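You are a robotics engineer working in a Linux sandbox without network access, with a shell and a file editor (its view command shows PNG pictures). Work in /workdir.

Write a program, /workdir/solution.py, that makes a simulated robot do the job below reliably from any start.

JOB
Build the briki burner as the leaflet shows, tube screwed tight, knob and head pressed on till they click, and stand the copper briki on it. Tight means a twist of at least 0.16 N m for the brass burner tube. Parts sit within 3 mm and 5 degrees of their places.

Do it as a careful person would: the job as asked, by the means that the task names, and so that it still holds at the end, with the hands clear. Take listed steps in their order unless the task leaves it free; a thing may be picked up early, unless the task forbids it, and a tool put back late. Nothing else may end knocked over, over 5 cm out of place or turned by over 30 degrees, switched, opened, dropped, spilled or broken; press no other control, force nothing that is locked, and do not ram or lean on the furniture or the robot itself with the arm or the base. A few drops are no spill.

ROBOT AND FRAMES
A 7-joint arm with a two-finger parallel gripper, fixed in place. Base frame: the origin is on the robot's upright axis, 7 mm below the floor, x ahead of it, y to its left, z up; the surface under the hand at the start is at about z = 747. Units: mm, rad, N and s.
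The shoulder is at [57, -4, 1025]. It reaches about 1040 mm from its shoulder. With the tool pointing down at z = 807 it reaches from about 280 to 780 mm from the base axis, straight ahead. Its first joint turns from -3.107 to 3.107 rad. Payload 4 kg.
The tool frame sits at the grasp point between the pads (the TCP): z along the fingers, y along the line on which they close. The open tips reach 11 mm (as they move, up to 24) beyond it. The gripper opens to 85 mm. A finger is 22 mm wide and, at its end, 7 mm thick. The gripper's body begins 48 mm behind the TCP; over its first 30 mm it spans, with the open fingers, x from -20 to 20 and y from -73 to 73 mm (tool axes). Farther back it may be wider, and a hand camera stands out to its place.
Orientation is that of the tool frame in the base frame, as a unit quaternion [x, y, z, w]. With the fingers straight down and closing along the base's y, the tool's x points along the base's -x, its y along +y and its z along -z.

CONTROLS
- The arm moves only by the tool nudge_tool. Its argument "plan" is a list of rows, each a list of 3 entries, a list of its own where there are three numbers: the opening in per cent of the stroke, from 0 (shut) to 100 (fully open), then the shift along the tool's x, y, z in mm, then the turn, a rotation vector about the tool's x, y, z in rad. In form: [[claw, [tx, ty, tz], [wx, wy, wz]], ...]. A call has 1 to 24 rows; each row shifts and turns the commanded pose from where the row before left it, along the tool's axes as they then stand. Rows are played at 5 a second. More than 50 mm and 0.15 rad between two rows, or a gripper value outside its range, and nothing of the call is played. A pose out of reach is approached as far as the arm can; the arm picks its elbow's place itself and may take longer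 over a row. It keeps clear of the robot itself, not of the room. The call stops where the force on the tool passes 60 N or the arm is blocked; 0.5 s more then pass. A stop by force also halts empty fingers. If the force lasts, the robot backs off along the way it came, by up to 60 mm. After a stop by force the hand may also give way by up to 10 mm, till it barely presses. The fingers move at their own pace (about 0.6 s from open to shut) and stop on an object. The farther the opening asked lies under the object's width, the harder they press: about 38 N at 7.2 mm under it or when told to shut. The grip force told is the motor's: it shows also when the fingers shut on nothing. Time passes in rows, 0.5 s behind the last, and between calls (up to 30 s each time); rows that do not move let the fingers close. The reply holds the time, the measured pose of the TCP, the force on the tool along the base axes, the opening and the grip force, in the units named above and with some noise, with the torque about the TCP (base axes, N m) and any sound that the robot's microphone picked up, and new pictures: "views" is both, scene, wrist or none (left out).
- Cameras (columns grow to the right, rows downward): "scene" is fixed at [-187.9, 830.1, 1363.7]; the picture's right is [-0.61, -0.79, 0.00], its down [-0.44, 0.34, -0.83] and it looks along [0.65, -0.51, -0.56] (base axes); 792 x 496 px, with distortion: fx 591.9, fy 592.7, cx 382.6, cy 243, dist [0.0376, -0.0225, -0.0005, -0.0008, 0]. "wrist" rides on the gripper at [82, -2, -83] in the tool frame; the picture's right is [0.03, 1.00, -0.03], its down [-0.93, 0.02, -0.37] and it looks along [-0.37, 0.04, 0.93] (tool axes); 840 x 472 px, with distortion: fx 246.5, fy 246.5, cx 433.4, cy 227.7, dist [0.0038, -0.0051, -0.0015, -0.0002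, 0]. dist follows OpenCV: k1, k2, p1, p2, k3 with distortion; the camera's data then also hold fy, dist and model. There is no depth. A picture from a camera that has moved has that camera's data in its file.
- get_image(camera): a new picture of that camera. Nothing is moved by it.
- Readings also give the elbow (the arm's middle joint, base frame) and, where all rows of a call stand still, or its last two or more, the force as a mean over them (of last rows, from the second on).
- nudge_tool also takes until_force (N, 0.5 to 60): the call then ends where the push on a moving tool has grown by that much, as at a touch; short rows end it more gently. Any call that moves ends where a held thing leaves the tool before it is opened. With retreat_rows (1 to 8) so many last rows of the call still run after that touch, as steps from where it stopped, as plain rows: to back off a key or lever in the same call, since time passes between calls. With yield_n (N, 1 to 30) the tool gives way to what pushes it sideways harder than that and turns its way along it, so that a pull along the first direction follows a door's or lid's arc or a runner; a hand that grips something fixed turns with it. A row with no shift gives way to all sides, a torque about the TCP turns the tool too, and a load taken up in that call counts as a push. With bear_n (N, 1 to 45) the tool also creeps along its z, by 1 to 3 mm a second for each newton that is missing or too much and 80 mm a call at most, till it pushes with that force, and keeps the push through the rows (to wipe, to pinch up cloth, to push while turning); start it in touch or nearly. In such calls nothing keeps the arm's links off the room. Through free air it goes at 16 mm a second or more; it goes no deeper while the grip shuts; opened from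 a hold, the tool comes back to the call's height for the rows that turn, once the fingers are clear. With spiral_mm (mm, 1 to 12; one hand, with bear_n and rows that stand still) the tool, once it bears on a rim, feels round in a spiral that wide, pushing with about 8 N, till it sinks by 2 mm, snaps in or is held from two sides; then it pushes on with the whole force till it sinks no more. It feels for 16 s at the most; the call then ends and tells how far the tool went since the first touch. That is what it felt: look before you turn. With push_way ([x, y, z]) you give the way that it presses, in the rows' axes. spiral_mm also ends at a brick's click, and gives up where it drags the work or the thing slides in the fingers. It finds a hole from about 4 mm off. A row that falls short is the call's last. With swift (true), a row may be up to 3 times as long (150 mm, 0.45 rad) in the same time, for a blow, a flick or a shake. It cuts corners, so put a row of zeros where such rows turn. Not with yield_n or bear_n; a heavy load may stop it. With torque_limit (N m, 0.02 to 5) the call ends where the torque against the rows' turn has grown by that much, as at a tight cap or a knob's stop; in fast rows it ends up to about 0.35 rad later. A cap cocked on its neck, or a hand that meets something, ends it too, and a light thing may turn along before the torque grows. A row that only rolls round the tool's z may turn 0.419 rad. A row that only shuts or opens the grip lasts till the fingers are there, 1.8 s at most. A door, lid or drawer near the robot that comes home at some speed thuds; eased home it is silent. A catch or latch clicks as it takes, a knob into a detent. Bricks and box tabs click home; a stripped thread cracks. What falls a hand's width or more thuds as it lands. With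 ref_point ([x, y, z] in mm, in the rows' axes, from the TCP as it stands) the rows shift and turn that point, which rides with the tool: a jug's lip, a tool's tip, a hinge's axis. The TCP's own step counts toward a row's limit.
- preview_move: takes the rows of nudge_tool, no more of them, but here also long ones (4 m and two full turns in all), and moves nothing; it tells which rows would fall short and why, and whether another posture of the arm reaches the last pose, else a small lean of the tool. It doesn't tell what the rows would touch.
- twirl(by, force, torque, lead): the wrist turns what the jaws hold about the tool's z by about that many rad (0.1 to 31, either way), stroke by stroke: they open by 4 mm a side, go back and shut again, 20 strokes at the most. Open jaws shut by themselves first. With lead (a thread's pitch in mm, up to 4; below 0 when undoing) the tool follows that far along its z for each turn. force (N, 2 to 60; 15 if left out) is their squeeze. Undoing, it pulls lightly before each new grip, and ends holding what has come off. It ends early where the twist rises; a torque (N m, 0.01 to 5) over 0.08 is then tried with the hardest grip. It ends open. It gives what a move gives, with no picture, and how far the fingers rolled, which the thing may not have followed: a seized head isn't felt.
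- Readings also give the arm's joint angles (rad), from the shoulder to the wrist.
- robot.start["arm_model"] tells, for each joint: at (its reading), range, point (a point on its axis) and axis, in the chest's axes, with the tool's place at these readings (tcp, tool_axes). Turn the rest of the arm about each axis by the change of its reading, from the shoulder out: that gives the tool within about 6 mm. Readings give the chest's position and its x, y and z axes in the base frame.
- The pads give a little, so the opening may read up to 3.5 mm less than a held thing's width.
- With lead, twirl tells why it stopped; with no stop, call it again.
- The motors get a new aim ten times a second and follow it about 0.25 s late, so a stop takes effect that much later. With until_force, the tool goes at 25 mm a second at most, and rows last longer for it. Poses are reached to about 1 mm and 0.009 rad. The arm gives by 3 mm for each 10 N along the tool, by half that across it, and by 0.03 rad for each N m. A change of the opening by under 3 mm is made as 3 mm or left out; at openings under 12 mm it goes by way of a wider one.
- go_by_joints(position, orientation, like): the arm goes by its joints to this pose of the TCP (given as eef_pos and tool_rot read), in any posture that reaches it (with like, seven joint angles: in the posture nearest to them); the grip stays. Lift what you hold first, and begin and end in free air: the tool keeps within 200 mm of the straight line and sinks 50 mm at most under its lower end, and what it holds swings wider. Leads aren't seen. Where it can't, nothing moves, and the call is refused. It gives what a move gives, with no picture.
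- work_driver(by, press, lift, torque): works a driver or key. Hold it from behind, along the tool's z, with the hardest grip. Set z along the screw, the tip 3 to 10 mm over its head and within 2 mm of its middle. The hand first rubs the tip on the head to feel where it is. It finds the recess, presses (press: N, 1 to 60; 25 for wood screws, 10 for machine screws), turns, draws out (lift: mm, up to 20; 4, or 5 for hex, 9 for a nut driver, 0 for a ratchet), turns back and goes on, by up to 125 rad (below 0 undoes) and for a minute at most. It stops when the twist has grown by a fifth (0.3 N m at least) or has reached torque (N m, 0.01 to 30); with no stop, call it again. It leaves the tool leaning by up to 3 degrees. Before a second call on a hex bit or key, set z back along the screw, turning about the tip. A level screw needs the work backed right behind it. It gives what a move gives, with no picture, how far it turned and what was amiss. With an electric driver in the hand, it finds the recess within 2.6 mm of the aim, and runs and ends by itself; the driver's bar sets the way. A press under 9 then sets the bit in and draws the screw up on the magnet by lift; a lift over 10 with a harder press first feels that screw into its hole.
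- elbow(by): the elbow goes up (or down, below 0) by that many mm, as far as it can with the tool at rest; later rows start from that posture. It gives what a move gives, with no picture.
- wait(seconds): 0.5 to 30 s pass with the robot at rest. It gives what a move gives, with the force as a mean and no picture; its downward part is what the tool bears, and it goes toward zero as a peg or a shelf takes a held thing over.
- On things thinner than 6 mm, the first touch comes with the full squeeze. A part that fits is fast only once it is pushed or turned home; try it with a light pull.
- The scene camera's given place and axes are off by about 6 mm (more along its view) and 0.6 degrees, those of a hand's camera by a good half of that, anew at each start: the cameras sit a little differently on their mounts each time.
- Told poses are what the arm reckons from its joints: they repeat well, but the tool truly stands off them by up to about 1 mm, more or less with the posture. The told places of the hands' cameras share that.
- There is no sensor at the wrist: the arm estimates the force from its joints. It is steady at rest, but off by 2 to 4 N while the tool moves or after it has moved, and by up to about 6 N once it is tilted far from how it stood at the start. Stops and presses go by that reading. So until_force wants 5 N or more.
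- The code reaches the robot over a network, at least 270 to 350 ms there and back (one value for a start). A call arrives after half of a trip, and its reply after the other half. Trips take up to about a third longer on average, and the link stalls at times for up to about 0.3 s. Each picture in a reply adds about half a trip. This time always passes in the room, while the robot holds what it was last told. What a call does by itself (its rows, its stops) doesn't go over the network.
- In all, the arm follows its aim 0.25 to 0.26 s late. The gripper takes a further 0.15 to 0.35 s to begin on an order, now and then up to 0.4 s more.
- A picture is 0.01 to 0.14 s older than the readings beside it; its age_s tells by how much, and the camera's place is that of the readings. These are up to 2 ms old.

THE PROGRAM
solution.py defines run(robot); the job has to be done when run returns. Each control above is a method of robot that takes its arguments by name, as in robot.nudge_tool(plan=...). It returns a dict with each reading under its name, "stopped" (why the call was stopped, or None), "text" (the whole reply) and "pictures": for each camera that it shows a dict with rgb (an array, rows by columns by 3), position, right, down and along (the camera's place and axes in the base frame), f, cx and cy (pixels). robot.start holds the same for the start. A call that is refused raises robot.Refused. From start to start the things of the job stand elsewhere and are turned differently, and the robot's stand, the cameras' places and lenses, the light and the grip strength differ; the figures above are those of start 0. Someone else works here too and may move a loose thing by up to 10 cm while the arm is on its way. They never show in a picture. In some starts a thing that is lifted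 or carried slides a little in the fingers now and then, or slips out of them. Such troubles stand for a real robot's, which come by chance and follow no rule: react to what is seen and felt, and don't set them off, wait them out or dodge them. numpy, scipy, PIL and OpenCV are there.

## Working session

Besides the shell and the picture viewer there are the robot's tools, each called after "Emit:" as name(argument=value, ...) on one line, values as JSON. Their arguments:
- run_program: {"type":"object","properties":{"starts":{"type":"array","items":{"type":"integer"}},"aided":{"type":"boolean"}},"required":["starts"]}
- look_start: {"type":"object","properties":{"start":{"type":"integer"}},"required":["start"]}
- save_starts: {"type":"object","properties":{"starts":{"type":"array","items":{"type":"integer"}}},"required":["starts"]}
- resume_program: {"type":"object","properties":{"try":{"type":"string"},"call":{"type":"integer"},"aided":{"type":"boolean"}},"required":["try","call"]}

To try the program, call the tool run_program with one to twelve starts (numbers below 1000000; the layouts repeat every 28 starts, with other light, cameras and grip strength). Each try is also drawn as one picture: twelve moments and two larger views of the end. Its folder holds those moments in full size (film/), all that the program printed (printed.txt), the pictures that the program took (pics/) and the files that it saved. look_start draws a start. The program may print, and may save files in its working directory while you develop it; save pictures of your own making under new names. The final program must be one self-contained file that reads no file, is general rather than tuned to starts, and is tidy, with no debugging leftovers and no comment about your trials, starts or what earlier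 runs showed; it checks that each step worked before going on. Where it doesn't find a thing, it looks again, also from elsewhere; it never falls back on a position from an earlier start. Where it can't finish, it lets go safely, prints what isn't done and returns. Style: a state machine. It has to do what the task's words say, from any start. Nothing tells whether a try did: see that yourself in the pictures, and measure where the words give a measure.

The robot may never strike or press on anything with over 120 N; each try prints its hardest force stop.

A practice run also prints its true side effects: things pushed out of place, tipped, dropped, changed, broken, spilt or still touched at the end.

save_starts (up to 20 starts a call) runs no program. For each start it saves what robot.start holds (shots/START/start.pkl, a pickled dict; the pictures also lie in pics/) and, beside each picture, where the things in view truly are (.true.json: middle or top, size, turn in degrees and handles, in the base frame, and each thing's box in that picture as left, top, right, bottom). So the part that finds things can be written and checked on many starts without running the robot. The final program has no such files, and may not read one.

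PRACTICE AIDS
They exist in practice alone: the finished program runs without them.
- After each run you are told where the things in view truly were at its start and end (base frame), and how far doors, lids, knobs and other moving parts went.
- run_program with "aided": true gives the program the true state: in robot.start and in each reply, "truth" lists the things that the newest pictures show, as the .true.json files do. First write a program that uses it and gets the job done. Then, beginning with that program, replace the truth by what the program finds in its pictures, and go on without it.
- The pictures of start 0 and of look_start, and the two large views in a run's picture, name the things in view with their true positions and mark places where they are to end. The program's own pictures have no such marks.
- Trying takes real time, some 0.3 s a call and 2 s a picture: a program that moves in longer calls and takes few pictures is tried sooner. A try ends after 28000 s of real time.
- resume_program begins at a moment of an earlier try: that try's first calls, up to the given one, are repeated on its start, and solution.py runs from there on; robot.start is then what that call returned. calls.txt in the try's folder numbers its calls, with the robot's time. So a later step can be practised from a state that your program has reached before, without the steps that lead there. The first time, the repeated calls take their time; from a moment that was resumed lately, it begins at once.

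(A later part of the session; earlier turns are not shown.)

```bash
cd /workdir; cat src/c_shapes.py src/d_fit.py
```

```text
# ---------------------------------------------------------------- shapes

def ring(radius, z, count=40):
    angle = np.arange(count) * TAU / count
    return np.c_[radius * np.cos(angle), radius * np.sin(angle), np.full(count, float(z))]


def lathed(*profile):
    """A convex solid of revolution from (radius, height) pairs."""
    return np.vstack([ring(radius, z) for radius, z in profile])


def oblong(length, width, z):
    return np.array([[-1, -1, 0], [1, -1, 0], [1, 1, 0], [-1, 1, 0]]) * [length / 2, width / 2, 0] + z * Z


def box(xs, ys, zs):
    return np.array(list(itertools.product(xs, ys, zs)), float)


def plate(outline, thickness):
    return np.array([(x, side * thickness / 2, z) for x, z in outline for side in (-1, 1)])


def rod(start, end, radius):
    """A round bar between two (x, z) points."""
    slope = about_y(np.arctan2(end[0] - start[0], end[1] - start[1]))
    return np.vstack([ring(radius, 0, 16) @ slope.T + [x, 0, z] for x, z in (start, end)])


def spread_out(points, count):
    """So many of the points, as far from each other as may be."""
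    chosen, gap = [], norm(points - points.mean(0))
    for _ in range(count):
        chosen.append(points[gap.argmax()])
        gap = np.minimum(gap, norm(points - chosen[-1]))
    return np.array(chosen)


def skin_of(solids, spacing):
    """Points about so far apart on the surface of solids."""
    points = []
    for solid in solids:
        for a, b, c in solid[ConvexHull(solid).simplices]:
            u, v = np.meshgrid(*(np.linspace(0, 1, int(2 * norm(end - a) / spacing) + 2) for end in (b, c)))
            points.append(a + np.outer(u[u + v <= 1], b - a) + np.outer(v[u + v <= 1], c - a))
    points = np.vstack([*solids, *points])
    return points[np.unique(np.rint(points / spacing), axis=0, return_index=True)[1]]


class Shape:
    """What a thing looks like, in its own frame (z up from its foot).

    solids: convex pieces, whose joint outline is looked for where it is more than floor above their lowest point.
    paint: the name of its colour.
    marks: loops on faces that look up, or at height 0 on the underside;
        each with +1 if it is brighter outside, -1 if inside, else 0.
    """

    def __init__(self, solids, paint, marks=(), floor=-1.0):
        self.solids, self.paint, self.marks, self.floor = solids, paint, marks, floor

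    def scaled(self, scale):
        return Shape([scale * solid for solid in self.solids], self.paint,
                     [(scale * loop, sign) for loop, sign in self.marks], scale * self.floor)

    def above(self, floor):
        return Shape(self.solids, self.paint, self.marks, floor)

    def at(self, pose):
        return [pose(solid) for solid in self.solids]

    def corners(self):
        return np.vstack(self.solids)

    def faces(self):
        return [np.unique(ConvexHull(solid).equations.round(4), axis=0) for solid in self.solids]

    def distance(self, points):
        """About how far points lie outside; below 0 they are inside."""
        return np.min([(points @ face[:, :3].T + face[:, 3]).max(-1) for face in self.faces], 0)

    def skin(self):
        return skin_of(self.solids, 3)

    def probes(self):
        """Points spread just under the surface."""
        low, high = self.corners.min(0), self.corners.max(0)
        points = np.random.default_rng(0).uniform(low, high, (6000, 3))
        depth, floor = -self.distance(points), min(low[2] + self.floor, high[2])
        return spread_out(points[(depth > 1.5) & (depth < 5) & (points[:, 2] > floor - 5)], 48)


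# The tank's x axis points at its valve stem, a support's away from its arm, the briki's along its handle.
TANK_RADIUS, TANK_TOP = 75.0, 46.5
STEM, STEM_TOP = np.array([50.5, 0.0, 50.3]), 63.2
BOSS_TOP, STUD_TOP = 62.7, 74.7
SOCKET_FLOOR, SOCKET_TOP = 47.0, 72.2
SOCKETS = [Pose(57.9 * heading(angle), about_z(angle)) for angle in np.radians([60, 180, -60])]
KNURL_RADIUS, TUBE_SHOULDER, TUBE_LENGTH = 14.8, 45.5, 60.0
SUPPORT_LENGTH, SUPPORT_THICKNESS = 96.0, 6.3
BLOCK_TOP, SLOT_FLOOR, SLOT_PITCH, SLOT_LEAN = 27.7, 7.6, 42.2, -0.05
BRIKI_RIM, BRIKI_HEIGHT = 31.3, 78.0

SLEEVES = [socket(box((-10, 10), (-6.8, 6.8), (TANK_TOP, SOCKET_TOP))) for socket in SOCKETS]
DRUM = lathed((TANK_RADIUS, 6), (TANK_RADIUS, 42), (74.2, 45), (71.5, TANK_TOP))
SHAPES = {
    "tank": Shape([DRUM, *SLEEVES, lathed((13, TANK_TOP), (13, BOSS_TOP), (5, STUD_TOP))], "blue"),
    "drum": Shape([DRUM], "blue", floor=14),
    "sockets": Shape(SLEEVES, "steel", [(socket(oblong(13.5, 7.15, SOCKET_TOP)), 1) for socket in SOCKETS]
                     + [(socket(oblong(19.9, 13.6, SOCKET_TOP)), -1) for socket in SOCKETS], floor=np.inf),
    "knob": Shape([lathed((13.5, 0), (13.5, 16), (12.8, 18.6), (11.5, 20))], "black", [(ring(3.4, 0), 1)]),
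    "tube": Shape([lathed((KNURL_RADIUS, 0), (KNURL_RADIUS, 16)), lathed((10.6, 16), (10.6, TUBE_SHOULDER)),
                   lathed((6.3, TUBE_SHOULDER), (6.3, 58.5), (5.2, TUBE_LENGTH))], "brass"),
    "shield": Shape([lathed((40.3, 0), (40.3, 16.8))], "steel",
                    [(ring(40.3, 16.8), 0), (ring(7.35, 2.8), 0), (ring(40.3, 0), 0), (ring(7.35, 0), 0)], floor=16),
    "head": Shape([lathed((16.9, 0), (16.9, 14)), lathed((17.9, 14), (17.9, 17.3), (12, 19), (1, 20))], "brass",
                  [(ring(17.8, 17.1), 0), (ring(16.9, 0), 0), (ring(6.7, 0), 1)], floor=15),
    "support": Shape([plate([(-6.35, 0), (6.35, 0), (6.35, 92), (2.3, 96), (-6.35, 96)], SUPPORT_THICKNESS),
                      plate([(-6.35, 84.5), (-6.35, 96), (-35.85, 96), (-35.85, 89.7)], SUPPORT_THICKNESS)], "black"),
    "block": Shape([box((-36.85, 36.85), (-63.3, 63.3), (0, BLOCK_TOP))], "wood",
                   [(oblong(73.7, 126.6, BLOCK_TOP), 0)], floor=24),
    "briki": Shape([lathed((35, 0), (38.5, 5), (39, 14), (36.5, 32), (28.5, 60)),
                    lathed((28.5, 60), (BRIKI_RIM, BRIKI_HEIGHT - 1), (BRIKI_RIM, BRIKI_HEIGHT)),
                    rod((29, 61), (46, 73), 2.7), rod((46, 73), (71, 84), 2.7), rod((71, 84), (125, 104), 6)],
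                   "copper", [(ring(BRIKI_RIM - 0.6, BRIKI_HEIGHT), 0)]),
}


def resting(kind, *leans):
    """The poses of a thing on the table, for leans given as its tilt and its turn about its own axis, in degrees."""
    turns = [about_y(tilt) @ about_z(spin) for tilt, spin in np.radians(leans)]
    return [Pose(-(SHAPES[kind].corners @ R[2]).min() * Z, R) for R in turns]


# The ways in which things can rest on the table, the usual one first.
RESTS = {
    "block": resting("block", (0, 0)),
    "knob": resting("knob", (0, 0), (90, 0), (180, 0)),
    "tube": resting("tube", (98.3, 0), (0, 0)),
    "shield": resting("shield", (0, 0), (90, 0), (180, 0)),
    "head": resting("head", (0, 0), (81, 0), (180, 0)),
    "support": resting("support", (90, 90), (90, -90), (71.8, 180), (90, 0)),
    "briki": resting("briki", (0, 0), (97, 80), (97, -80), (97, 98), (97, -98)),
}
# The poses in which some things are laid down; from the steeper ones, the knob and the head tip onto their sides.
BEDS = {"knob": resting("knob", (90, 0), (105, 0)), "head": resting("head", (81, 0), (100, 0)),
        "support": RESTS["support"][:3]}


def finger_solids(opening):
    """The fingers, their links and the palm in the tool frame."""
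    tip, half = tip_reach(opening), opening / 2
    knuckle = box((-20, 20), (half + 3, half + 25), [tip - 44])
    finger = [box((-11, 11), (half, half + 7.5), (tip - 38, tip)),
              np.vstack([box((-8, 8), (half + 5, half + 11), [tip - 3]),
                         box((-11, 11), (half + 1, half + 16), [tip - 44])]),
              np.vstack([knuckle, box((-14, 14), (half + 20, half + 36), [tip - 62]),
                         box((-20, 20), (8, 66), [-85])])]
    return finger + [solid * [1, -1, 1] for solid in finger] + [box((-21, 21), (-30, 30), (-85, -47))]


@functools.cache
def hand_balls(opening):
    """The hand as balls (x, y, z, radius) in the tool frame: fingers, links, body, cameras and wrist."""
    solids = finger_solids(opening)
    fingers, links = skin_of(solids[0:2] + solids[3:5], 5), skin_of([solids[2], *solids[5:]], 12)
    return np.vstack([np.c_[fingers, np.zeros(len(fingers))], np.c_[links, np.full(len(links), 2)],
                      [(0, 0, -z, 46) for z in range(125, 320, 30)], [(-35, 0, -120, 32), (55, 0, -115, 26)],
                      [(85, y, -95, 30) for y in (-10, 10)], [(70, y, -160, 27) for y in (-30, 0, 30)]])


# ---------------------------------------------------------------- pictures

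def log_colours(rgb):
    """Red over green, blue over green and brightness, as logarithms."""
    level = np.log(np.maximum(rgb, 0) + 8.0)
    return np.stack([level[..., 0] - level[..., 1], level[..., 2] - level[..., 1], level.mean(-1)], -1)


def ramp(value, none, full):
    return np.clip((value - none) / (full - none), 0, 1)


# Each paint: how well log colours, taken against the table's, match it; and the way they change into it.
PAINTS = {
    "table": (lambda r, b, v: ramp(abs(r), 0.085, 0.045) * ramp(abs(b), 0.17, 0.09), (0, 0, 0)),
    "slate": (lambda r, b, v: ramp(b - r, 0.1, 0.18) * ramp(b - r, 0.75, 0.6), (0, 0, 0)),
    "blue": (lambda r, b, v: ramp(b - r, 0.3, 0.6), (-0.5, 1, 0)),
    "brass": (lambda r, b, v: ramp(r - b + 0.3 * np.maximum(v, 0), 0.3, 0.65), (1, -0.4, 0.1)),
    "black": (lambda r, b, v: ramp(r, 0.04, 0.1) * ramp(b, -0.5, -0.25) * ramp(v, 0.25, -0.1), (0.5, 0.3, -1)),
    "steel": (lambda r, b, v: ramp(r, 0.02, 0.07) * ramp(b, -0.1, 0) * ramp(v, -0.1, 0.15), (0.7, 0.5, 0.6)),
    "wood": (lambda r, b, v: ramp(r - b, 0.15, 0.3) * ramp(b, -0.6, -0.4) * ramp(v, -0.6, -0.3), (1, -0.3, 0.5)),
    "copper": (lambda r, b, v: ramp(r, 0.07, 0.14) * ramp(v - r, 0.35, 0.05), (1, -0.2, -0.1)),
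}
# Highlights outshine the outlines of these, so only their redness is gone by.
GLEAMING = ("brass", "copper")


def mean_of(arrays):
    return np.concatenate([[0.0], *arrays]).mean()


def hull(points):
    """Indices of the convex hull of 2D points; the inside lies to the left of its edges."""
    return cv2.convexHull(points.astype(np.float32), returnPoints=False)[:, 0]


def depth_within(polygon, points):
    """How far points lie inside a convex polygon; below 0 they are outside."""
    edge = np.roll(polygon, -1, 0) - polygon
    inward = unit(np.c_[-edge[:, 1], edge[:, 0]])
    return (points @ inward.T - (polygon * inward).sum(1)).min(-1)


class View:
    """A picture and its camera. mount is the shared correction of the hand camera's given place."""

    FIELD = 1.45

    def __init__(self, picture, mount=None, tool=None, opening=None):
        self.image = cv2.GaussianBlur(picture["rgb"].astype(np.float32), (0, 0), 0.7)
        self.size = np.array(self.image.shape[1::-1])
        self.focal = np.array([picture["f"], picture.get("fy", picture["f"])])
        self.middle = np.array([picture["cx"], picture["cy"]])
        self.distortion = np.array(picture.get("dist", np.zeros(5)), float)
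        self.given = Pose(picture["position"], np.column_stack([picture[k] for k in ("right", "down", "along")]))
        self.mount = np.zeros(6) if mount is None else mount
        self.tool = tool
        self.beside_fingers = self.uncovered([tool(solid) for solid in finger_solids(opening)] if tool else [], 3)

    @property
    def camera(self):
        return self.given @ Pose(self.mount[:3], turn(self.mount[3:]))

    def flat(self, points):
        """Where points fall on the plane one unit before the lens."""
        local = self.camera.inverse()(points)
        return local[..., :2] / np.maximum(local[..., 2:], 1.0)

    def pixels_of(self, flat):
        k1, k2, p1, p2, _ = self.distortion
        x, y = flat[..., 0], flat[..., 1]
        r = np.minimum(x * x + y * y, self.FIELD ** 2)
        gain = 1 + k1 * r + k2 * r * r
        return self.middle + self.focal * np.stack([x * gain + 2 * p1 * x * y + p2 * (r + 2 * x * x),
                                                    y * gain + 2 * p2 * x * y + p1 * (r + 2 * y * y)], -1)

    def project(self, points):
        return self.pixels_of(self.flat(points))

    def uncovered(self, solids, margin):
        """A mask of the pixels that these solids leave free."""
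        mask = np.ones(self.image.shape[:2], np.uint8)
        for solid in solids:
            flat = self.flat(solid)
            outline = [self.pixels_of(flat[hull(flat)]).astype(np.int32)]
            cv2.fillPoly(mask, outline, 0)
            cv2.polylines(mask, outline, True, 0, 2 * margin)
        return mask

    def shows(self, points, screens=()):
        """Which points are in the picture and not covered by the fingers or by the screens."""
        flat = self.flat(points)
        pixels = self.pixels_of(flat)
        inside = (norm(flat) < self.FIELD) & ((pixels > 4) & (pixels < self.size - 5)).all(-1)
        index = np.where(inside[..., None], pixels, 0).astype(int)
        mask = self.beside_fingers & self.uncovered(screens, 3) if len(screens) else self.beside_fingers
        return inside & (mask[index[..., 1], index[..., 0]] > 0)

    def sample(self, pixels, image=None):
        pixels = pixels.astype(np.float32)
        return cv2.remap(self.image if image is None else image, pixels[..., 0], pixels[..., 1],
                         cv2.INTER_LINEAR, borderMode=cv2.BORDER_REPLICATE)

    def table_colour(self):
        colours = log_colours(self.image[::4, ::4]).reshape(-1, 3)
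        green = colours[(colours[:, 0] < 0.03) & (colours[:, 0] + colours[:, 1] < -0.15) & (colours[:, 2] > 3.7)]
        if not len(green):
            return np.median(colours, 0)
        return np.median(green[green[:, 1] < np.percentile(green[:, 1], 12) + 0.1], 0)

    def colours(self, pixels):
        """The log colours at rows of pixels, taken against the table's."""
        return log_colours(self.sample(pixels)) - self.table_colour

    def painted(self, pixels, paint):
        return PAINTS[paint][0](*np.moveaxis(self.colours(pixels), -1, 0))

    def paint_on(self, points, paint, screens):
        """How well each of the points that are shown matches a paint."""
        return self.painted(self.project(points)[None], paint)[0][self.shows(points, screens)]

    def table_round(self, points, screens):
        """How well the picture matches the table just outside the outline of points, but for the screens."""
        points = points[hull(self.flat(points))]
        pixels = self.project(points)
        beyond = (pixels + 5 * unit(pixels - pixels.mean(0)))[None]
        return self.painted(beyond, "table")[self.shows(points) & (self.sample(beyond, self.uncovered(screens, 3)) > 0)]


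class Edges:
    """Points on the edges of a shape that one view shows, and where the picture has those edges."""

    STEP = 0.25

    def __init__(self, view, shape, pose, screens):
        self.view, self.paint = view, shape.paint
        flats = [view.flat(solid) for solid in shape.at(pose)]
        corners = [hull(flat) for flat in flats]
        loops = [(solid[index], 0, True) for solid, index in zip(shape.solids, corners)]
        if (view.camera.p - pose.p) @ pose.axis > 0:
            loops += [(loop[::-1], sign, False) for loop, sign in shape.marks if loop[0, 2] > 0]
        else:
            loops += [(loop, sign, False) for loop, sign in shape.marks if loop[0, 2] == 0]
        floor = pose(shape.corners)[:, 2].min() + shape.floor
        found = [np.zeros((0, 7))]
        for number, (loop, sign, outline) in enumerate(loops):
            points, normals = self.along(loop, pose)
            keep = np.ones(len(points), bool)
            if outline:
                keep = pose(points)[:, 2] > floor
                beyond = view.flat(pose(points)) + normals * 1.5 / view.focal[0]
                for other, (flat, index) in enumerate(zip(flats, corners)):
                    if other != number:
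                        keep &= depth_within(flat[index], beyond) < 0
            found.append(np.c_[points, normals, np.tile([sign, outline], (len(points), 1))][keep])
        found = np.vstack(found)
        self.expected = len(found)
        found = found[view.shows(pose(found[:, :3]), screens)]
        self.points, self.normals, self.signs, self.outline = found[:, :3], found[:, 3:5], found[:, 5:6], found[:, 6:]
        self.pixels = view.project(pose(self.points))

    def along(self, loop, pose):
        """Points about 3 pixels apart along a loop, with their outward normals in the picture."""
        closed = np.vstack([loop, loop[:1]])
        legs = np.diff(self.view.flat(pose(closed)), axis=0) * self.view.focal
        run = np.r_[0, np.cumsum(norm(legs))]
        count = int(np.clip(run[-1] / 3, 8, 160))
        at = (np.arange(count) + 0.5) * run[-1] / count
        leg = np.searchsorted(run, at) - 1
        share = (at - run[leg]) / (run[leg + 1] - run[leg])
        return closed[leg] + share[:, None] * (closed[leg + 1] - closed[leg]), unit(legs[leg][:, ::-1] * [1, -1])

    def strengths(self, reach, by_tone):
        """Offsets along the normals, and how strong an edge of the right kind lies at each."""
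        offsets = np.arange(-reach - 0.75, reach + 0.8, self.STEP)
        lines = self.pixels[:, None] + self.normals[:, None] * offsets[:, None]
        aside = self.normals[:, None, ::-1] * [1, -1]
        rgb = sum(self.view.sample(lines + k * aside) for k in (-1, 0, 1)) / 3
        change = (rgb[:, 6:] - rgb[:, :-6]) / (rgb.mean((1, 2), keepdims=True) + 20)
        of_mark = np.where(self.signs == 0, norm(change), 1.7 * self.signs * change[..., 0])
        tone = log_colours(rgb) @ PAINTS[self.paint][1]
        inward = tone[:, :-6] - tone[:, 6:]
        if by_tone:
            of_outline = 2 * inward
        elif self.paint in GLEAMING:
            of_outline = 4 * (change[..., 1] - change[..., 0])
        else:
            of_outline = norm(change) * (inward > 0)
        return offsets[3:-3], np.where(self.outline, of_outline, of_mark)

    def match(self, slide, reach):
        """Slides the whole pattern to where it fits best, then takes the best edge within reach of each point."""
        offsets, strength = self.strengths(slide + reach, by_tone=slide > 0)
        centre = np.zeros(len(self.points))
        if slide:
            shifts = np.mgrid[-slide:slide + 1, -slide:slide + 1].reshape(2, -1).T
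            shifts = shifts[norm(shifts) <= slide]
            index = np.rint((self.normals @ shifts.T - offsets[0]) / self.STEP).astype(int)
            score = np.take_along_axis(np.tanh(strength / 0.4), index, 1).mean(0)
            centre = self.normals @ shifts[np.argmax(score * (1 - 0.15 * norm(shifts) / slide))]
        strength = np.where(abs(offsets - centre[:, None]) <= reach, strength, 0)
        peak = strength.max(1, keepdims=True)
        near_peak = abs(offsets - offsets[strength.argmax(1)][:, None]) <= 1
        weight = np.maximum(strength - 0.75 * peak, 1e-9) * near_peak
        self.offsets = (weight * offsets).sum(1) / weight.sum(1)
        self.seen = peak[:, 0] > 0.06

    def misses(self, pose):
        """How many pixels each seen edge lies from where the pose puts it."""
        moved = self.view.project(pose(self.points)) - self.pixels
        return ((moved * self.normals).sum(1) - self.offsets)[self.seen]


class Fit:
    """Fits a shape to views. place turns parameters into a pose; spread tells how far each may stray from 0.

    quality is the share of the visible edge points that the pictures bear out,
    count is their number, and shown their share of all edge points.
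    inside tells how well the thing has its paint, outside how much bare table is seen round it.
    """

    def __init__(self, views, shape, place, spread, slide=10, screens=()):
        spread = np.array(spread, float)
        values = np.zeros(len(spread))
        for slide, reach in ((slide, 4), (slide // 2, 3), (0, 2), (0, 1.5)):
            edges = self.edges(views, shape, place(values * spread), screens, slide, reach)
            if edges:
                values = self.solve(edges, place, values, spread, reach / 3)
        self.values = values * spread
        self.pose = place(self.values)
        edges = self.edges(views, shape, self.pose, screens, 0, 3.5)
        self.count = sum(len(e.points) for e in edges)
        self.shown = self.count / max(1, sum(e.expected for e in edges))
        self.quality = sum((e.seen & (abs(e.offsets) < 1.1)).sum() for e in edges) / max(self.count, 12)
        self.inside = mean_of(e.view.paint_on(self.pose(shape.probes), shape.paint, screens) for e in edges)
        self.outside = mean_of(e.view.table_round(self.pose(shape.corners), screens) for e in edges)

    @staticmethod
    def edges(views, shape, pose, screens, slide, reach):
        edges = [Edges(view, shape, pose, screens) for view in views]
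        edges = [e for e in edges if len(e.points) >= 6]
        for e in edges:
            e.match(slide, reach)
        return edges

    @staticmethod
    def solve(edges, place, values, spread, softness):
        def residuals(values):
            pose = place(values * spread)
            miss = np.concatenate([e.misses(pose) for e in edges]) / softness
            return np.r_[np.sign(miss) * np.sqrt(np.log1p(miss ** 2)), values]

        return least_squares(residuals, values, method="lm", max_nfev=15 * (len(values) + 1)).x
```

```bash
cd /workdir; cat src/e_find.py src/g_grasp.py
```

```text
# ---------------------------------------------------------------- finding things

def level(pose):
    """Parameters for a fit: a shift, then a turn about the upright."""
    return lambda values: Pose(pose.p + values[:3], about_z(values[3]) @ pose.R)


def any_way(pose, pivot):
    """Parameters for a fit: a shift, then a turn about a pivot."""
    return lambda values: pose.turned(turn(values[3:]), pivot) + values[:3]


def paint_share(views, points, paint):
    """How well the views that show them match a paint at rows of points."""
    total = weight = 0
    for view in views:
        shown = view.shows(points)
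        total = total + shown * view.painted(view.project(points), paint)
        weight = weight + shown
    return total / (weight + 0.1)


def grid(centre, reach, step):
    offsets = np.arange(-reach, reach + step / 2, step)
    return centre + offsets[:, None, None] * X + offsets[None, :, None] * Y


def blobs(views, paint, centre, reach, radius, count):
    """The places round centre, at its height, where a patch of a paint stands out best."""
    step = float(np.clip(radius / 4, 3, 8))
    points = grid(centre, reach + 2 * radius, step)
    share = paint_share(views, points, paint)
    table = paint_share(views, points, "table")
    inner, outer = 0.5 * radius / step, 1.2 * radius / step
    score = ((ndimage.gaussian_filter(share, inner) - 0.8 * ndimage.gaussian_filter(share, outer))
             * ramp(ndimage.gaussian_filter(table, outer), 0.05, 0.4))
    peaks = ((score == ndimage.maximum_filter(score, 2 * int(radius / step) + 1)) & (score > 0.08)
             & (norm(points - centre) < reach))
    return points[peaks][np.argsort(-score[peaks])[:count]]


def nearest_views(views, point, count=3):
    showing = [view for view in views if view.shows(point + ring(15, 0, 6)).all()]
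    return sorted(showing, key=lambda view: norm(view.camera.p - point))[:count]


def best_overlap(views, shape, rest, spot, radius, yaws):
    """The pose near a spot in which a resting shape is best covered by its paint."""
    probes = rest(shape.probes)
    middle = probes.mean(0) * [1, 1, 0]
    places = grid(spot, 0.6 * radius, 0.15 * radius).reshape(-1, 3)
    turned = np.array([(probes - middle) @ about_z(yaw).T for yaw in yaws])
    points = (places[:, None, None] + turned).reshape(-1, len(probes), 3)
    score = paint_share(views, points, shape.paint).mean(1).reshape(len(places), len(yaws))
    place, yaw = np.unravel_index(np.argmax(score - 0.02 * norm(places - spot)[:, None] / radius), score.shape)
    return Pose(places[place], about_z(yaws[yaw])) @ (rest + -middle)


def search(views, shape, rest, centre, reach, is_round, rise=0.0, screens=()):
    """Fits of a shape resting on the table within reach of centre, which lies on the table."""
    probes = rest(shape.probes)
    radius = np.sqrt(ConvexHull(probes[:, :2]).volume / np.pi) + 1
    height = np.percentile(probes[:, 2], 60) * Z
    length, width = np.ptp(probes[:, :2], axis=0)
    all_round = np.arange(0, TAU, TAU / 36).reshape(2 if length > 1.5 * width else 9, -1)
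    sectors = [[bearing(centre)]] if is_round else all_round
    fits = []
    for spot in blobs(views, shape.paint, centre + height, reach, radius, 8 if reach > 250 else 4):
        near = nearest_views(views, spot)
        if not near:
            continue
        for yaws in sectors:
            guess = best_overlap(near, shape, rest, spot - height, radius, yaws)
            fits.append(Fit(near, shape, level(guess), (10, 10, rise, 0 if is_round else 0.3), 6, screens))
    return fits


def search_propped(views, shape, centre, reach, known):
    """Fits of a shape in any pose near centre, from where in space all views have its paint.

    known: points on other things, where it can't be.
    """
    step, rng = 3.0, np.random.default_rng(0)
    cells = grid(centre, reach, step)[:, :, None] + np.arange(0, 150, step)[:, None] * Z
    rows = cells.reshape(len(cells), -1, 3)
    fields = []
    for view in views:
        paint = view.painted(view.project(rows), shape.paint).reshape(cells.shape[:3])
        fields.append(np.where(view.shows(cells), paint - ndimage.gaussian_filter(paint, (7, 7, 0)), 0.2))
    is_free = cKDTree(known).query(cells, distance_upper_bound=6)[0] > 6
    field = ndimage.gaussian_filter(np.min(fields, 0).clip(0) * is_free, 0.7)
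    middle = shape.probes.mean(0)

    def rated(places, turns):
        points = places[:, None] + (shape.probes - middle) @ turns.transpose(0, 2, 1)
        return ndimage.map_coordinates(field, ((points - cells[0, 0, 0]) / step).T, order=1).mean(0)

    places = rng.choice(cells[field >= 0.5 * field.max()], 8192)
    turns = Rotation.random(len(places), random_state=0).as_matrix()
    score = rated(places, turns)
    for stride in np.geomspace(1, 0.15, 10):
        for _ in range(int(6 / stride)):
            moved = places + rng.normal(0, 6 * stride, places.shape)
            turned = turn(rng.normal(0, 0.4 * stride, places.shape)) @ turns
            trial = rated(moved, turned)
            better = trial > score
            places[better], turns[better], score[better] = moved[better], turned[better], trial[better]
        order = np.argsort(-score)
        unlike = np.unique(np.rint(np.c_[places / 30, turns[..., 0], turns[..., 2]])[order], True, axis=0)[1]
        best = order[np.sort(unlike)[:len(score) // 2 + 8]]
        places, turns, score = places[best], turns[best], score[best]
    return [Fit(views, shape, any_way(Pose(place - R @ middle, R), place), (5, 5, 8, 0.2, 0.2, 0.2), 4)
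            for place, R in zip(places, turns)]


def face_tank(views, pose, scale):
    """Turns a tank's pose so that its sockets and its stem are where the views have them."""
    yaws = np.arange(0, TAU, TAU / 240)
    rims = np.vstack([socket(oblong(16.7, 10.4, SOCKET_TOP)) for socket in SOCKETS])
    holes = np.vstack([socket(oblong(6, 1, SOCKET_TOP)) for socket in SOCKETS])
    score = 0
    for points, weights in ((rims, (1, -1, 1)), (holes, (0, 0, -1)), (STEM + ring(4, 1, 6), (1, -1, 0))):
        turned = np.array([Pose(pose.p, about_z(yaw))(scale * points) for yaw in yaws])
        for view in views:
            values = view.colours(view.project(turned)) @ weights
            score = score + ((values - np.median(values)) * view.shows(turned)).mean(1)
    return Pose(pose.p, about_z(yaws[np.argmax(score)]))


def face_briki(views, pose, scale):
    """Turns a briki's pose so that its handle is where the views have a warm-coloured streak, if they have one."""
    yaws = np.arange(0, TAU, TAU / 360)
    score = np.zeros(len(yaws))
    for start, end, aside, weights in (((36, 0, 66), (46, 0, 73), 6, (1, -1, 0.5)),
                                       ((46, 0, 73), (68, 0, 83), 6, (2, -2, 1)),
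                                       ((76, 0, 86), (120, 0, 102), 11, (2, 0, 0))):
        lines = [scale * (np.linspace(start, end, 8) + side * aside * Y) for side in (0, -1, 1)]
        turned = [np.array([Pose(pose.p, about_z(yaw))(line) for yaw in yaws]) for line in lines]
        for view in views:
            middle, left, right = (view.colours(view.project(points)) @ weights for points in turned)
            score += (np.maximum(middle - np.maximum(left, right), 0) * view.shows(turned[0])).mean(1)
    return Pose(pose.p, about_z(yaws[np.argmax(score)])) if score.max() > 0.8 else pose


def calibrate(views, guess, scale, rise):
    """Finds the tank's pose and scale, and corrects the hand camera's mount, from views all round the tank.

    rise tells how far off the guess may be in height.
    """
    drum, sockets = SHAPES["drum"].scaled(scale), SHAPES["sockets"].scaled(scale)
    edges, poses = [], []
    for view in views:
        fit = max((Fit([view], drum, level(guess + up * Z), (20, 20, 20, 0), slide=14) for up in (-20, 0, 20)),
                  key=lambda fit: fit.quality * fit.inside)
        fit = Fit([view], sockets, level(face_tank([view], fit.pose, scale)), (10, 10, 10, 0.1), slide=4)
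        if fit.quality > 0.6 and fit.shown > 0.5:
            edges += Fit.edges([view], sockets, fit.pose, (), 0, 1.5)
            poses.append(fit.pose)
    if len(edges) < 3:
        raise Setback("the tank's sockets were not made out")
    mount, start = views[0].mount, Pose(guess.p, poses[0].R)

    def place(values):
        mount[:] = values[5:]
        return Pose(start.p + values[:3], about_z(values[3]) @ start.R * (1 + values[4]))

    spread = np.array([30, 30, rise, 0.3, 0.1, 4, 4, 4, 0.006, 0.006, 0.006])
    values = np.zeros(len(spread))
    for softness in (10, 2, 0.5):
        values = Fit.solve(edges, place, values, spread, softness)
    edges = Fit.edges([e.view for e in edges], sockets, place(values * spread), (), 0, 2.5)
    values = Fit.solve(edges, place, values, spread, 0.5) * spread
    pose = place(values)
    agreement = [(abs(e.misses(pose)) < 1).sum() / len(e.points) for e in edges]
    dbg('calib', len(edges), np.array(agreement), mount[:3], mount[3:] * 1000, pose.p, scale * (1 + values[4]))
    if min(agreement) < 0.5:
        mount[:] = 0
        raise Setback("the views of the tank do not agree")
    return Pose(pose.p, about_z(pose.yaw)), scale * (1 + values[4])


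def filled(mask):
    """The convex hull of a mask."""
    whole = np.zeros(mask.shape, np.uint8)
    if mask.any():
        cv2.fillConvexPoly(whole, cv2.convexHull(cv2.findNonZero(mask.astype(np.uint8))), 1)
    return whole > 0


def largest(mask):
    labels, _ = ndimage.label(mask)
    return mask & (labels == np.argmax(np.bincount(labels.ravel(), mask.ravel())))


class Clutter:
    """Heights of everything on the work table and its neighbour that is no part of the job.

    earlier: the heights as last found; what has stayed in its place has not grown.
    """

    CELL, TALL = 5.0, 300.0
    GLASS_RADIUS, GLASS_HEIGHT = 38.5, 92.0

    def __init__(self, views, centre, known, earlier=0):
        self.cells = grid(centre, 750, self.CELL)
        pixels = [view.project(self.cells) for view in views]
        shown = [view.shows(self.cells) for view in views]
        green, slate = ([ndimage.binary_opening(seen & (view.painted(at, paint) > 0.5))
                        for view, at, seen in zip(views, pixels, shown)] for paint in ("table", "slate"))
        self.table = filled(largest(np.any(green, 0)))
        neighbour = filled(largest(np.any(slate, 0) & ~self.table))
        bare = [g & self.table | b & neighbour for g, b in zip(green, slate)]
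        open_to_view = np.any([view.shows(self.cells, known) for view in views], 0)
        taken = open_to_view & ~np.any(bare, 0)
        self.elbow_room = self.CELL * ndimage.distance_transform_edt(self.table & ~ndimage.binary_opening(taken))
        self.to_edge = self.CELL * ndimage.distance_transform_edt(self.table)
        limit = np.where(earlier > 0, earlier, self.easel_heights(taken))
        taken = ndimage.binary_opening(taken & (self.table | neighbour), np.ones((4, 4)))
        self.heights = taken * np.minimum(self.carved(views, bare), limit)
        for glass in self.glasses(views, centre, known):
            under = norm((self.cells - glass)[..., :2]) < self.GLASS_RADIUS + 4
            if (open_to_view & (self.table | neighbour))[under].mean() > 0.7:
                self.heights[under] = np.maximum(self.heights[under], self.GLASS_HEIGHT + 4)
        lowest = ndimage.minimum_filter(self.heights, 3)
        walls = [self.cells[(lowest <= z) & (self.heights > z)] + z * Z for z in np.arange(0, self.TALL, 10)]
        self.tree = cKDTree(np.vstack([*walls, (self.cells + self.heights[..., None] * Z)[self.heights > 0]]))

    def easel_heights(self, taken):
        """A bound on the heights: what is as wide as a leaflet's easel slopes up away from the robot."""
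        wide = ndimage.distance_transform_edt(ndimage.distance_transform_edt(taken) < 16) < 24
        index = np.indices(taken.shape)
        outward = np.moveaxis(unit(self.cells[..., :2]), -1, 0)
        behind = np.cumprod([ndimage.map_coordinates(taken, index - k * outward, order=0) for k in range(32)], 0)
        return np.where(wide, 40 + 1.7 * self.CELL * behind.sum(0), self.TALL)

    def carved(self, views, bare):
        """For each cell, the least height at which some view sees bare table behind it."""
        heights = np.full(self.table.shape, self.TALL)
        for view, mask in zip(views, bare):
            eye = view.camera.p - self.cells[0, 0]
            for z in np.arange(20, min(self.TALL, 0.8 * eye[2]), 10):
                gain = eye[2] / (eye[2] - z)
                behind = ndimage.affine_transform(mask, np.eye(2) * gain, eye[:2] / self.CELL * (1 - gain), order=0)
                heights[behind] = np.minimum(heights[behind], z + 10)
        return heights

    def glasses(self, views, centre, known):
        """Drinking glasses hide no table; they are found by edges that run round at the height of their rims."""
        points = grid(centre + self.GLASS_HEIGHT * Z, 600, 2.0)
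        offsets = grid(np.zeros(3), 44, 2.0)
        rim = 1.0 * (abs(norm(offsets) - self.GLASS_RADIUS) < 3)
        across = rim * np.exp(2j * np.arctan2(offsets[..., 1], offsets[..., 0]))
        total = weight = 0
        for view in views:
            red = np.log(view.sample(view.project(points))[..., 0] + 8)
            slope = np.gradient(red, axis=0) + 1j * np.gradient(red, axis=1)
            shown = view.shows(points, known) * np.exp(-(norm(points - view.camera.p) / 450) ** 2)
            total = total + shown * slope ** 2 / (abs(slope) ** 2 + 0.012 ** 2)
            weight = weight + shown
        score = ((cv2.filter2D(total.real, -1, across.real) + cv2.filter2D(total.imag, -1, across.imag))
                 / (cv2.filter2D(weight, -1, rim) + 0.2 * rim.sum()))
        return points[(score == ndimage.maximum_filter(score, 31)) & (score > 0.38)]

    def cell(self, point):
        index = np.rint((point - self.cells[0, 0])[:2] / self.CELL).astype(int)
        return tuple(np.clip(index, 0, len(self.table) - 1))


# ---------------------------------------------------------------- grasps

class Grasp:
    """The pads' middle line runs through point along R's z, and the tips reach up to depth beyond it.

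    point and R are in the frame of a part that stands at pose; the tips keep above the height floor.
    slope is the most that the line on which the fingers close may rise.
    """

    def __init__(self, pose, floor, point, R, width, depth, least, play=18.0, cost=0.0, slope=0.3):
        self.width, self.opening = width, min(STROKE, width + play)
        self.slant = np.arccos(np.clip(-R[2, 2], -1, 1))
        down = -(pose.R @ R)[2]
        lowest = pose(point)[2] - 11 * abs(down[0]) - (self.opening / 2 + 7.5) * abs(down[1])
        reach = min(depth, (lowest - floor) / max(down[2], 0.1))
        self.is_sound = reach >= least and down[2] > 0.5 and abs(down[1]) < (0.7 if width < 15 else slope)
        self.tool = Pose(point + R[:, 2] * (reach - tip_reach(width)), R)
        self.cost = cost + 0.3 * self.slant + 1.5 * abs(down[1]) + 0.7 * np.arccos(np.clip(down[2], -1, 1))


def rough_grasps(kind, pose, scale, table):
    """Ways to get hold of a round part that has rolled against something; they only serve to lay it down anew."""
    radius, _, length = scale * SHAPES[kind].corners.max(0)
    depth, found = min(9, 25 - radius), []
    for skew, lean, shift in itertools.product(np.arange(0, TAU, TAU / 16), np.arange(0, TAU, TAU / 36), (-8, 0, 8)):
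        R = turn(skew * X) @ about_y(lean)
        width = 2 * radius * abs(np.cos(skew)) + length * abs(np.sin(skew))
        cost = 1 + abs(shift) / 8 + 2 * abs(np.sin(2 * skew))
        found.append(Grasp(pose, table + 1.5, length / 2 * Z + shift * R[:, 0], R, width, depth, depth - 5, 9, cost))
        found[-1].slant = np.pi
    return found


def grasps_of(kind, pose, scale, table):
    """The ways to take a part that stands at pose, the best first."""
    def turned(yaws, slants):
        return [fingers_down(yaw) @ about_y(slant) for yaw in np.radians(yaws) for slant in np.radians(slants)]

    all_round, any_slant, s = np.arange(0, 360, 15), np.arange(-180, 180, 7.5), scale
    if kind == "support":
        holds = (((1, 0, 73), 14, 0), ((-2, 0, 84), 14, 0.5), ((0, 0, 73), 2, 1), ((0, 0, 45), 2, 1.5),
                 ((0, 0, 20), 2, 2))
        width, least = SUPPORT_THICKNESS * s, 8 - 7 * pose.tilt
        found = [Grasp(pose, table + 1.5, s * np.array(point), R, width, depth, least, 18, cost)
                 for R in turned((0, 180), any_slant) for point, depth, cost in holds]
        for R in turned((90, 270), any_slant):
            # One that lies flat is too thin for slanted pads, but for their lower corners.
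            aside = 10 * np.sign((pose.R @ R)[2, 0].round(2)) * R[:, 0] * (abs(pose.R[2, 1]) > 0.9)
            holds = (((0, 0, 68), 12.7, 9, 1), ((0, 0, 68), 12.7, 0.5, 1.5), ((-14.75, 0, 91), 42.2, 9, 2),
                     ((0, 0, 25), 12.7, 9, 2.5))
            found += [Grasp(pose, table + 1, s * np.array(point) + aside, R, width * s, depth, 0, 14, cost)
                      for point, width, depth, cost in holds]
    elif kind == "briki" and pose.tilt < 1:
        found = [Grasp(pose, table + 3, s * 77 * Z, R, 2 * BRIKI_RIM * s, 14, 8, 20, 0.5 * abs(R[1, 1]))
                 for R in turned(all_round, any_slant)]
    elif kind == "briki":
        found = [Grasp(pose, table + 1.5, s * 20 * Z, R, 77.5 * s, depth, 3, cost=cost, slope=0.7)
                 for R in turned(any_slant, any_slant) for depth, cost in ((12, 0), (5, 0.5))]
        found += [Grasp(pose, table + 1.5, s * 39 * Z, about_z(roll) @ turn(side * X), s * BRIKI_HEIGHT, -12, -18, cost=2)
                  for roll in np.radians(any_slant) for side in (TAU / 4, -TAU / 4)]
    else:
        height, width, depth, least = {"knob": (12 * s, 27 * s, 7, 0), "head": (15.5 * s, 35.8 * s, 10, 3),
                                       "shield": (11 * s, 80.6 * s, 8, 0),
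                                       "tube": (16 * s + 15.5, 21.2 * s, 9, -2)}[kind]
        if pose.tilt > 3:
            height, width = 4 * s, width - 2.6 * s * (kind == "head")
        yaws = all_round if abs(pose.axis[2]) > 0.9 else np.add.outer((0, 180), np.arange(-16, 17, 4)).ravel()
        found = [Grasp(pose, table + 1.5, height * Z, R, width, depth, least) for R in turned(yaws, any_slant)]
        found += rough_grasps(kind, pose, scale, table) if abs(pose.axis[2]) < 0.9 else []
    return sorted((grasp for grasp in found if grasp.is_sound), key=lambda grasp: grasp.cost)


def cheapest(options, hardship, enough=0.0):
    """Of (cost, option) pairs in rising order, the one with the least cost plus hardship, or with little enough."""
    least, best = np.inf, None
    for cost, option in options:
        if least <= max(cost, enough):
            break
        total = cost + hardship(option)
        if total < least:
            least, best = total, option
    return least, best
```

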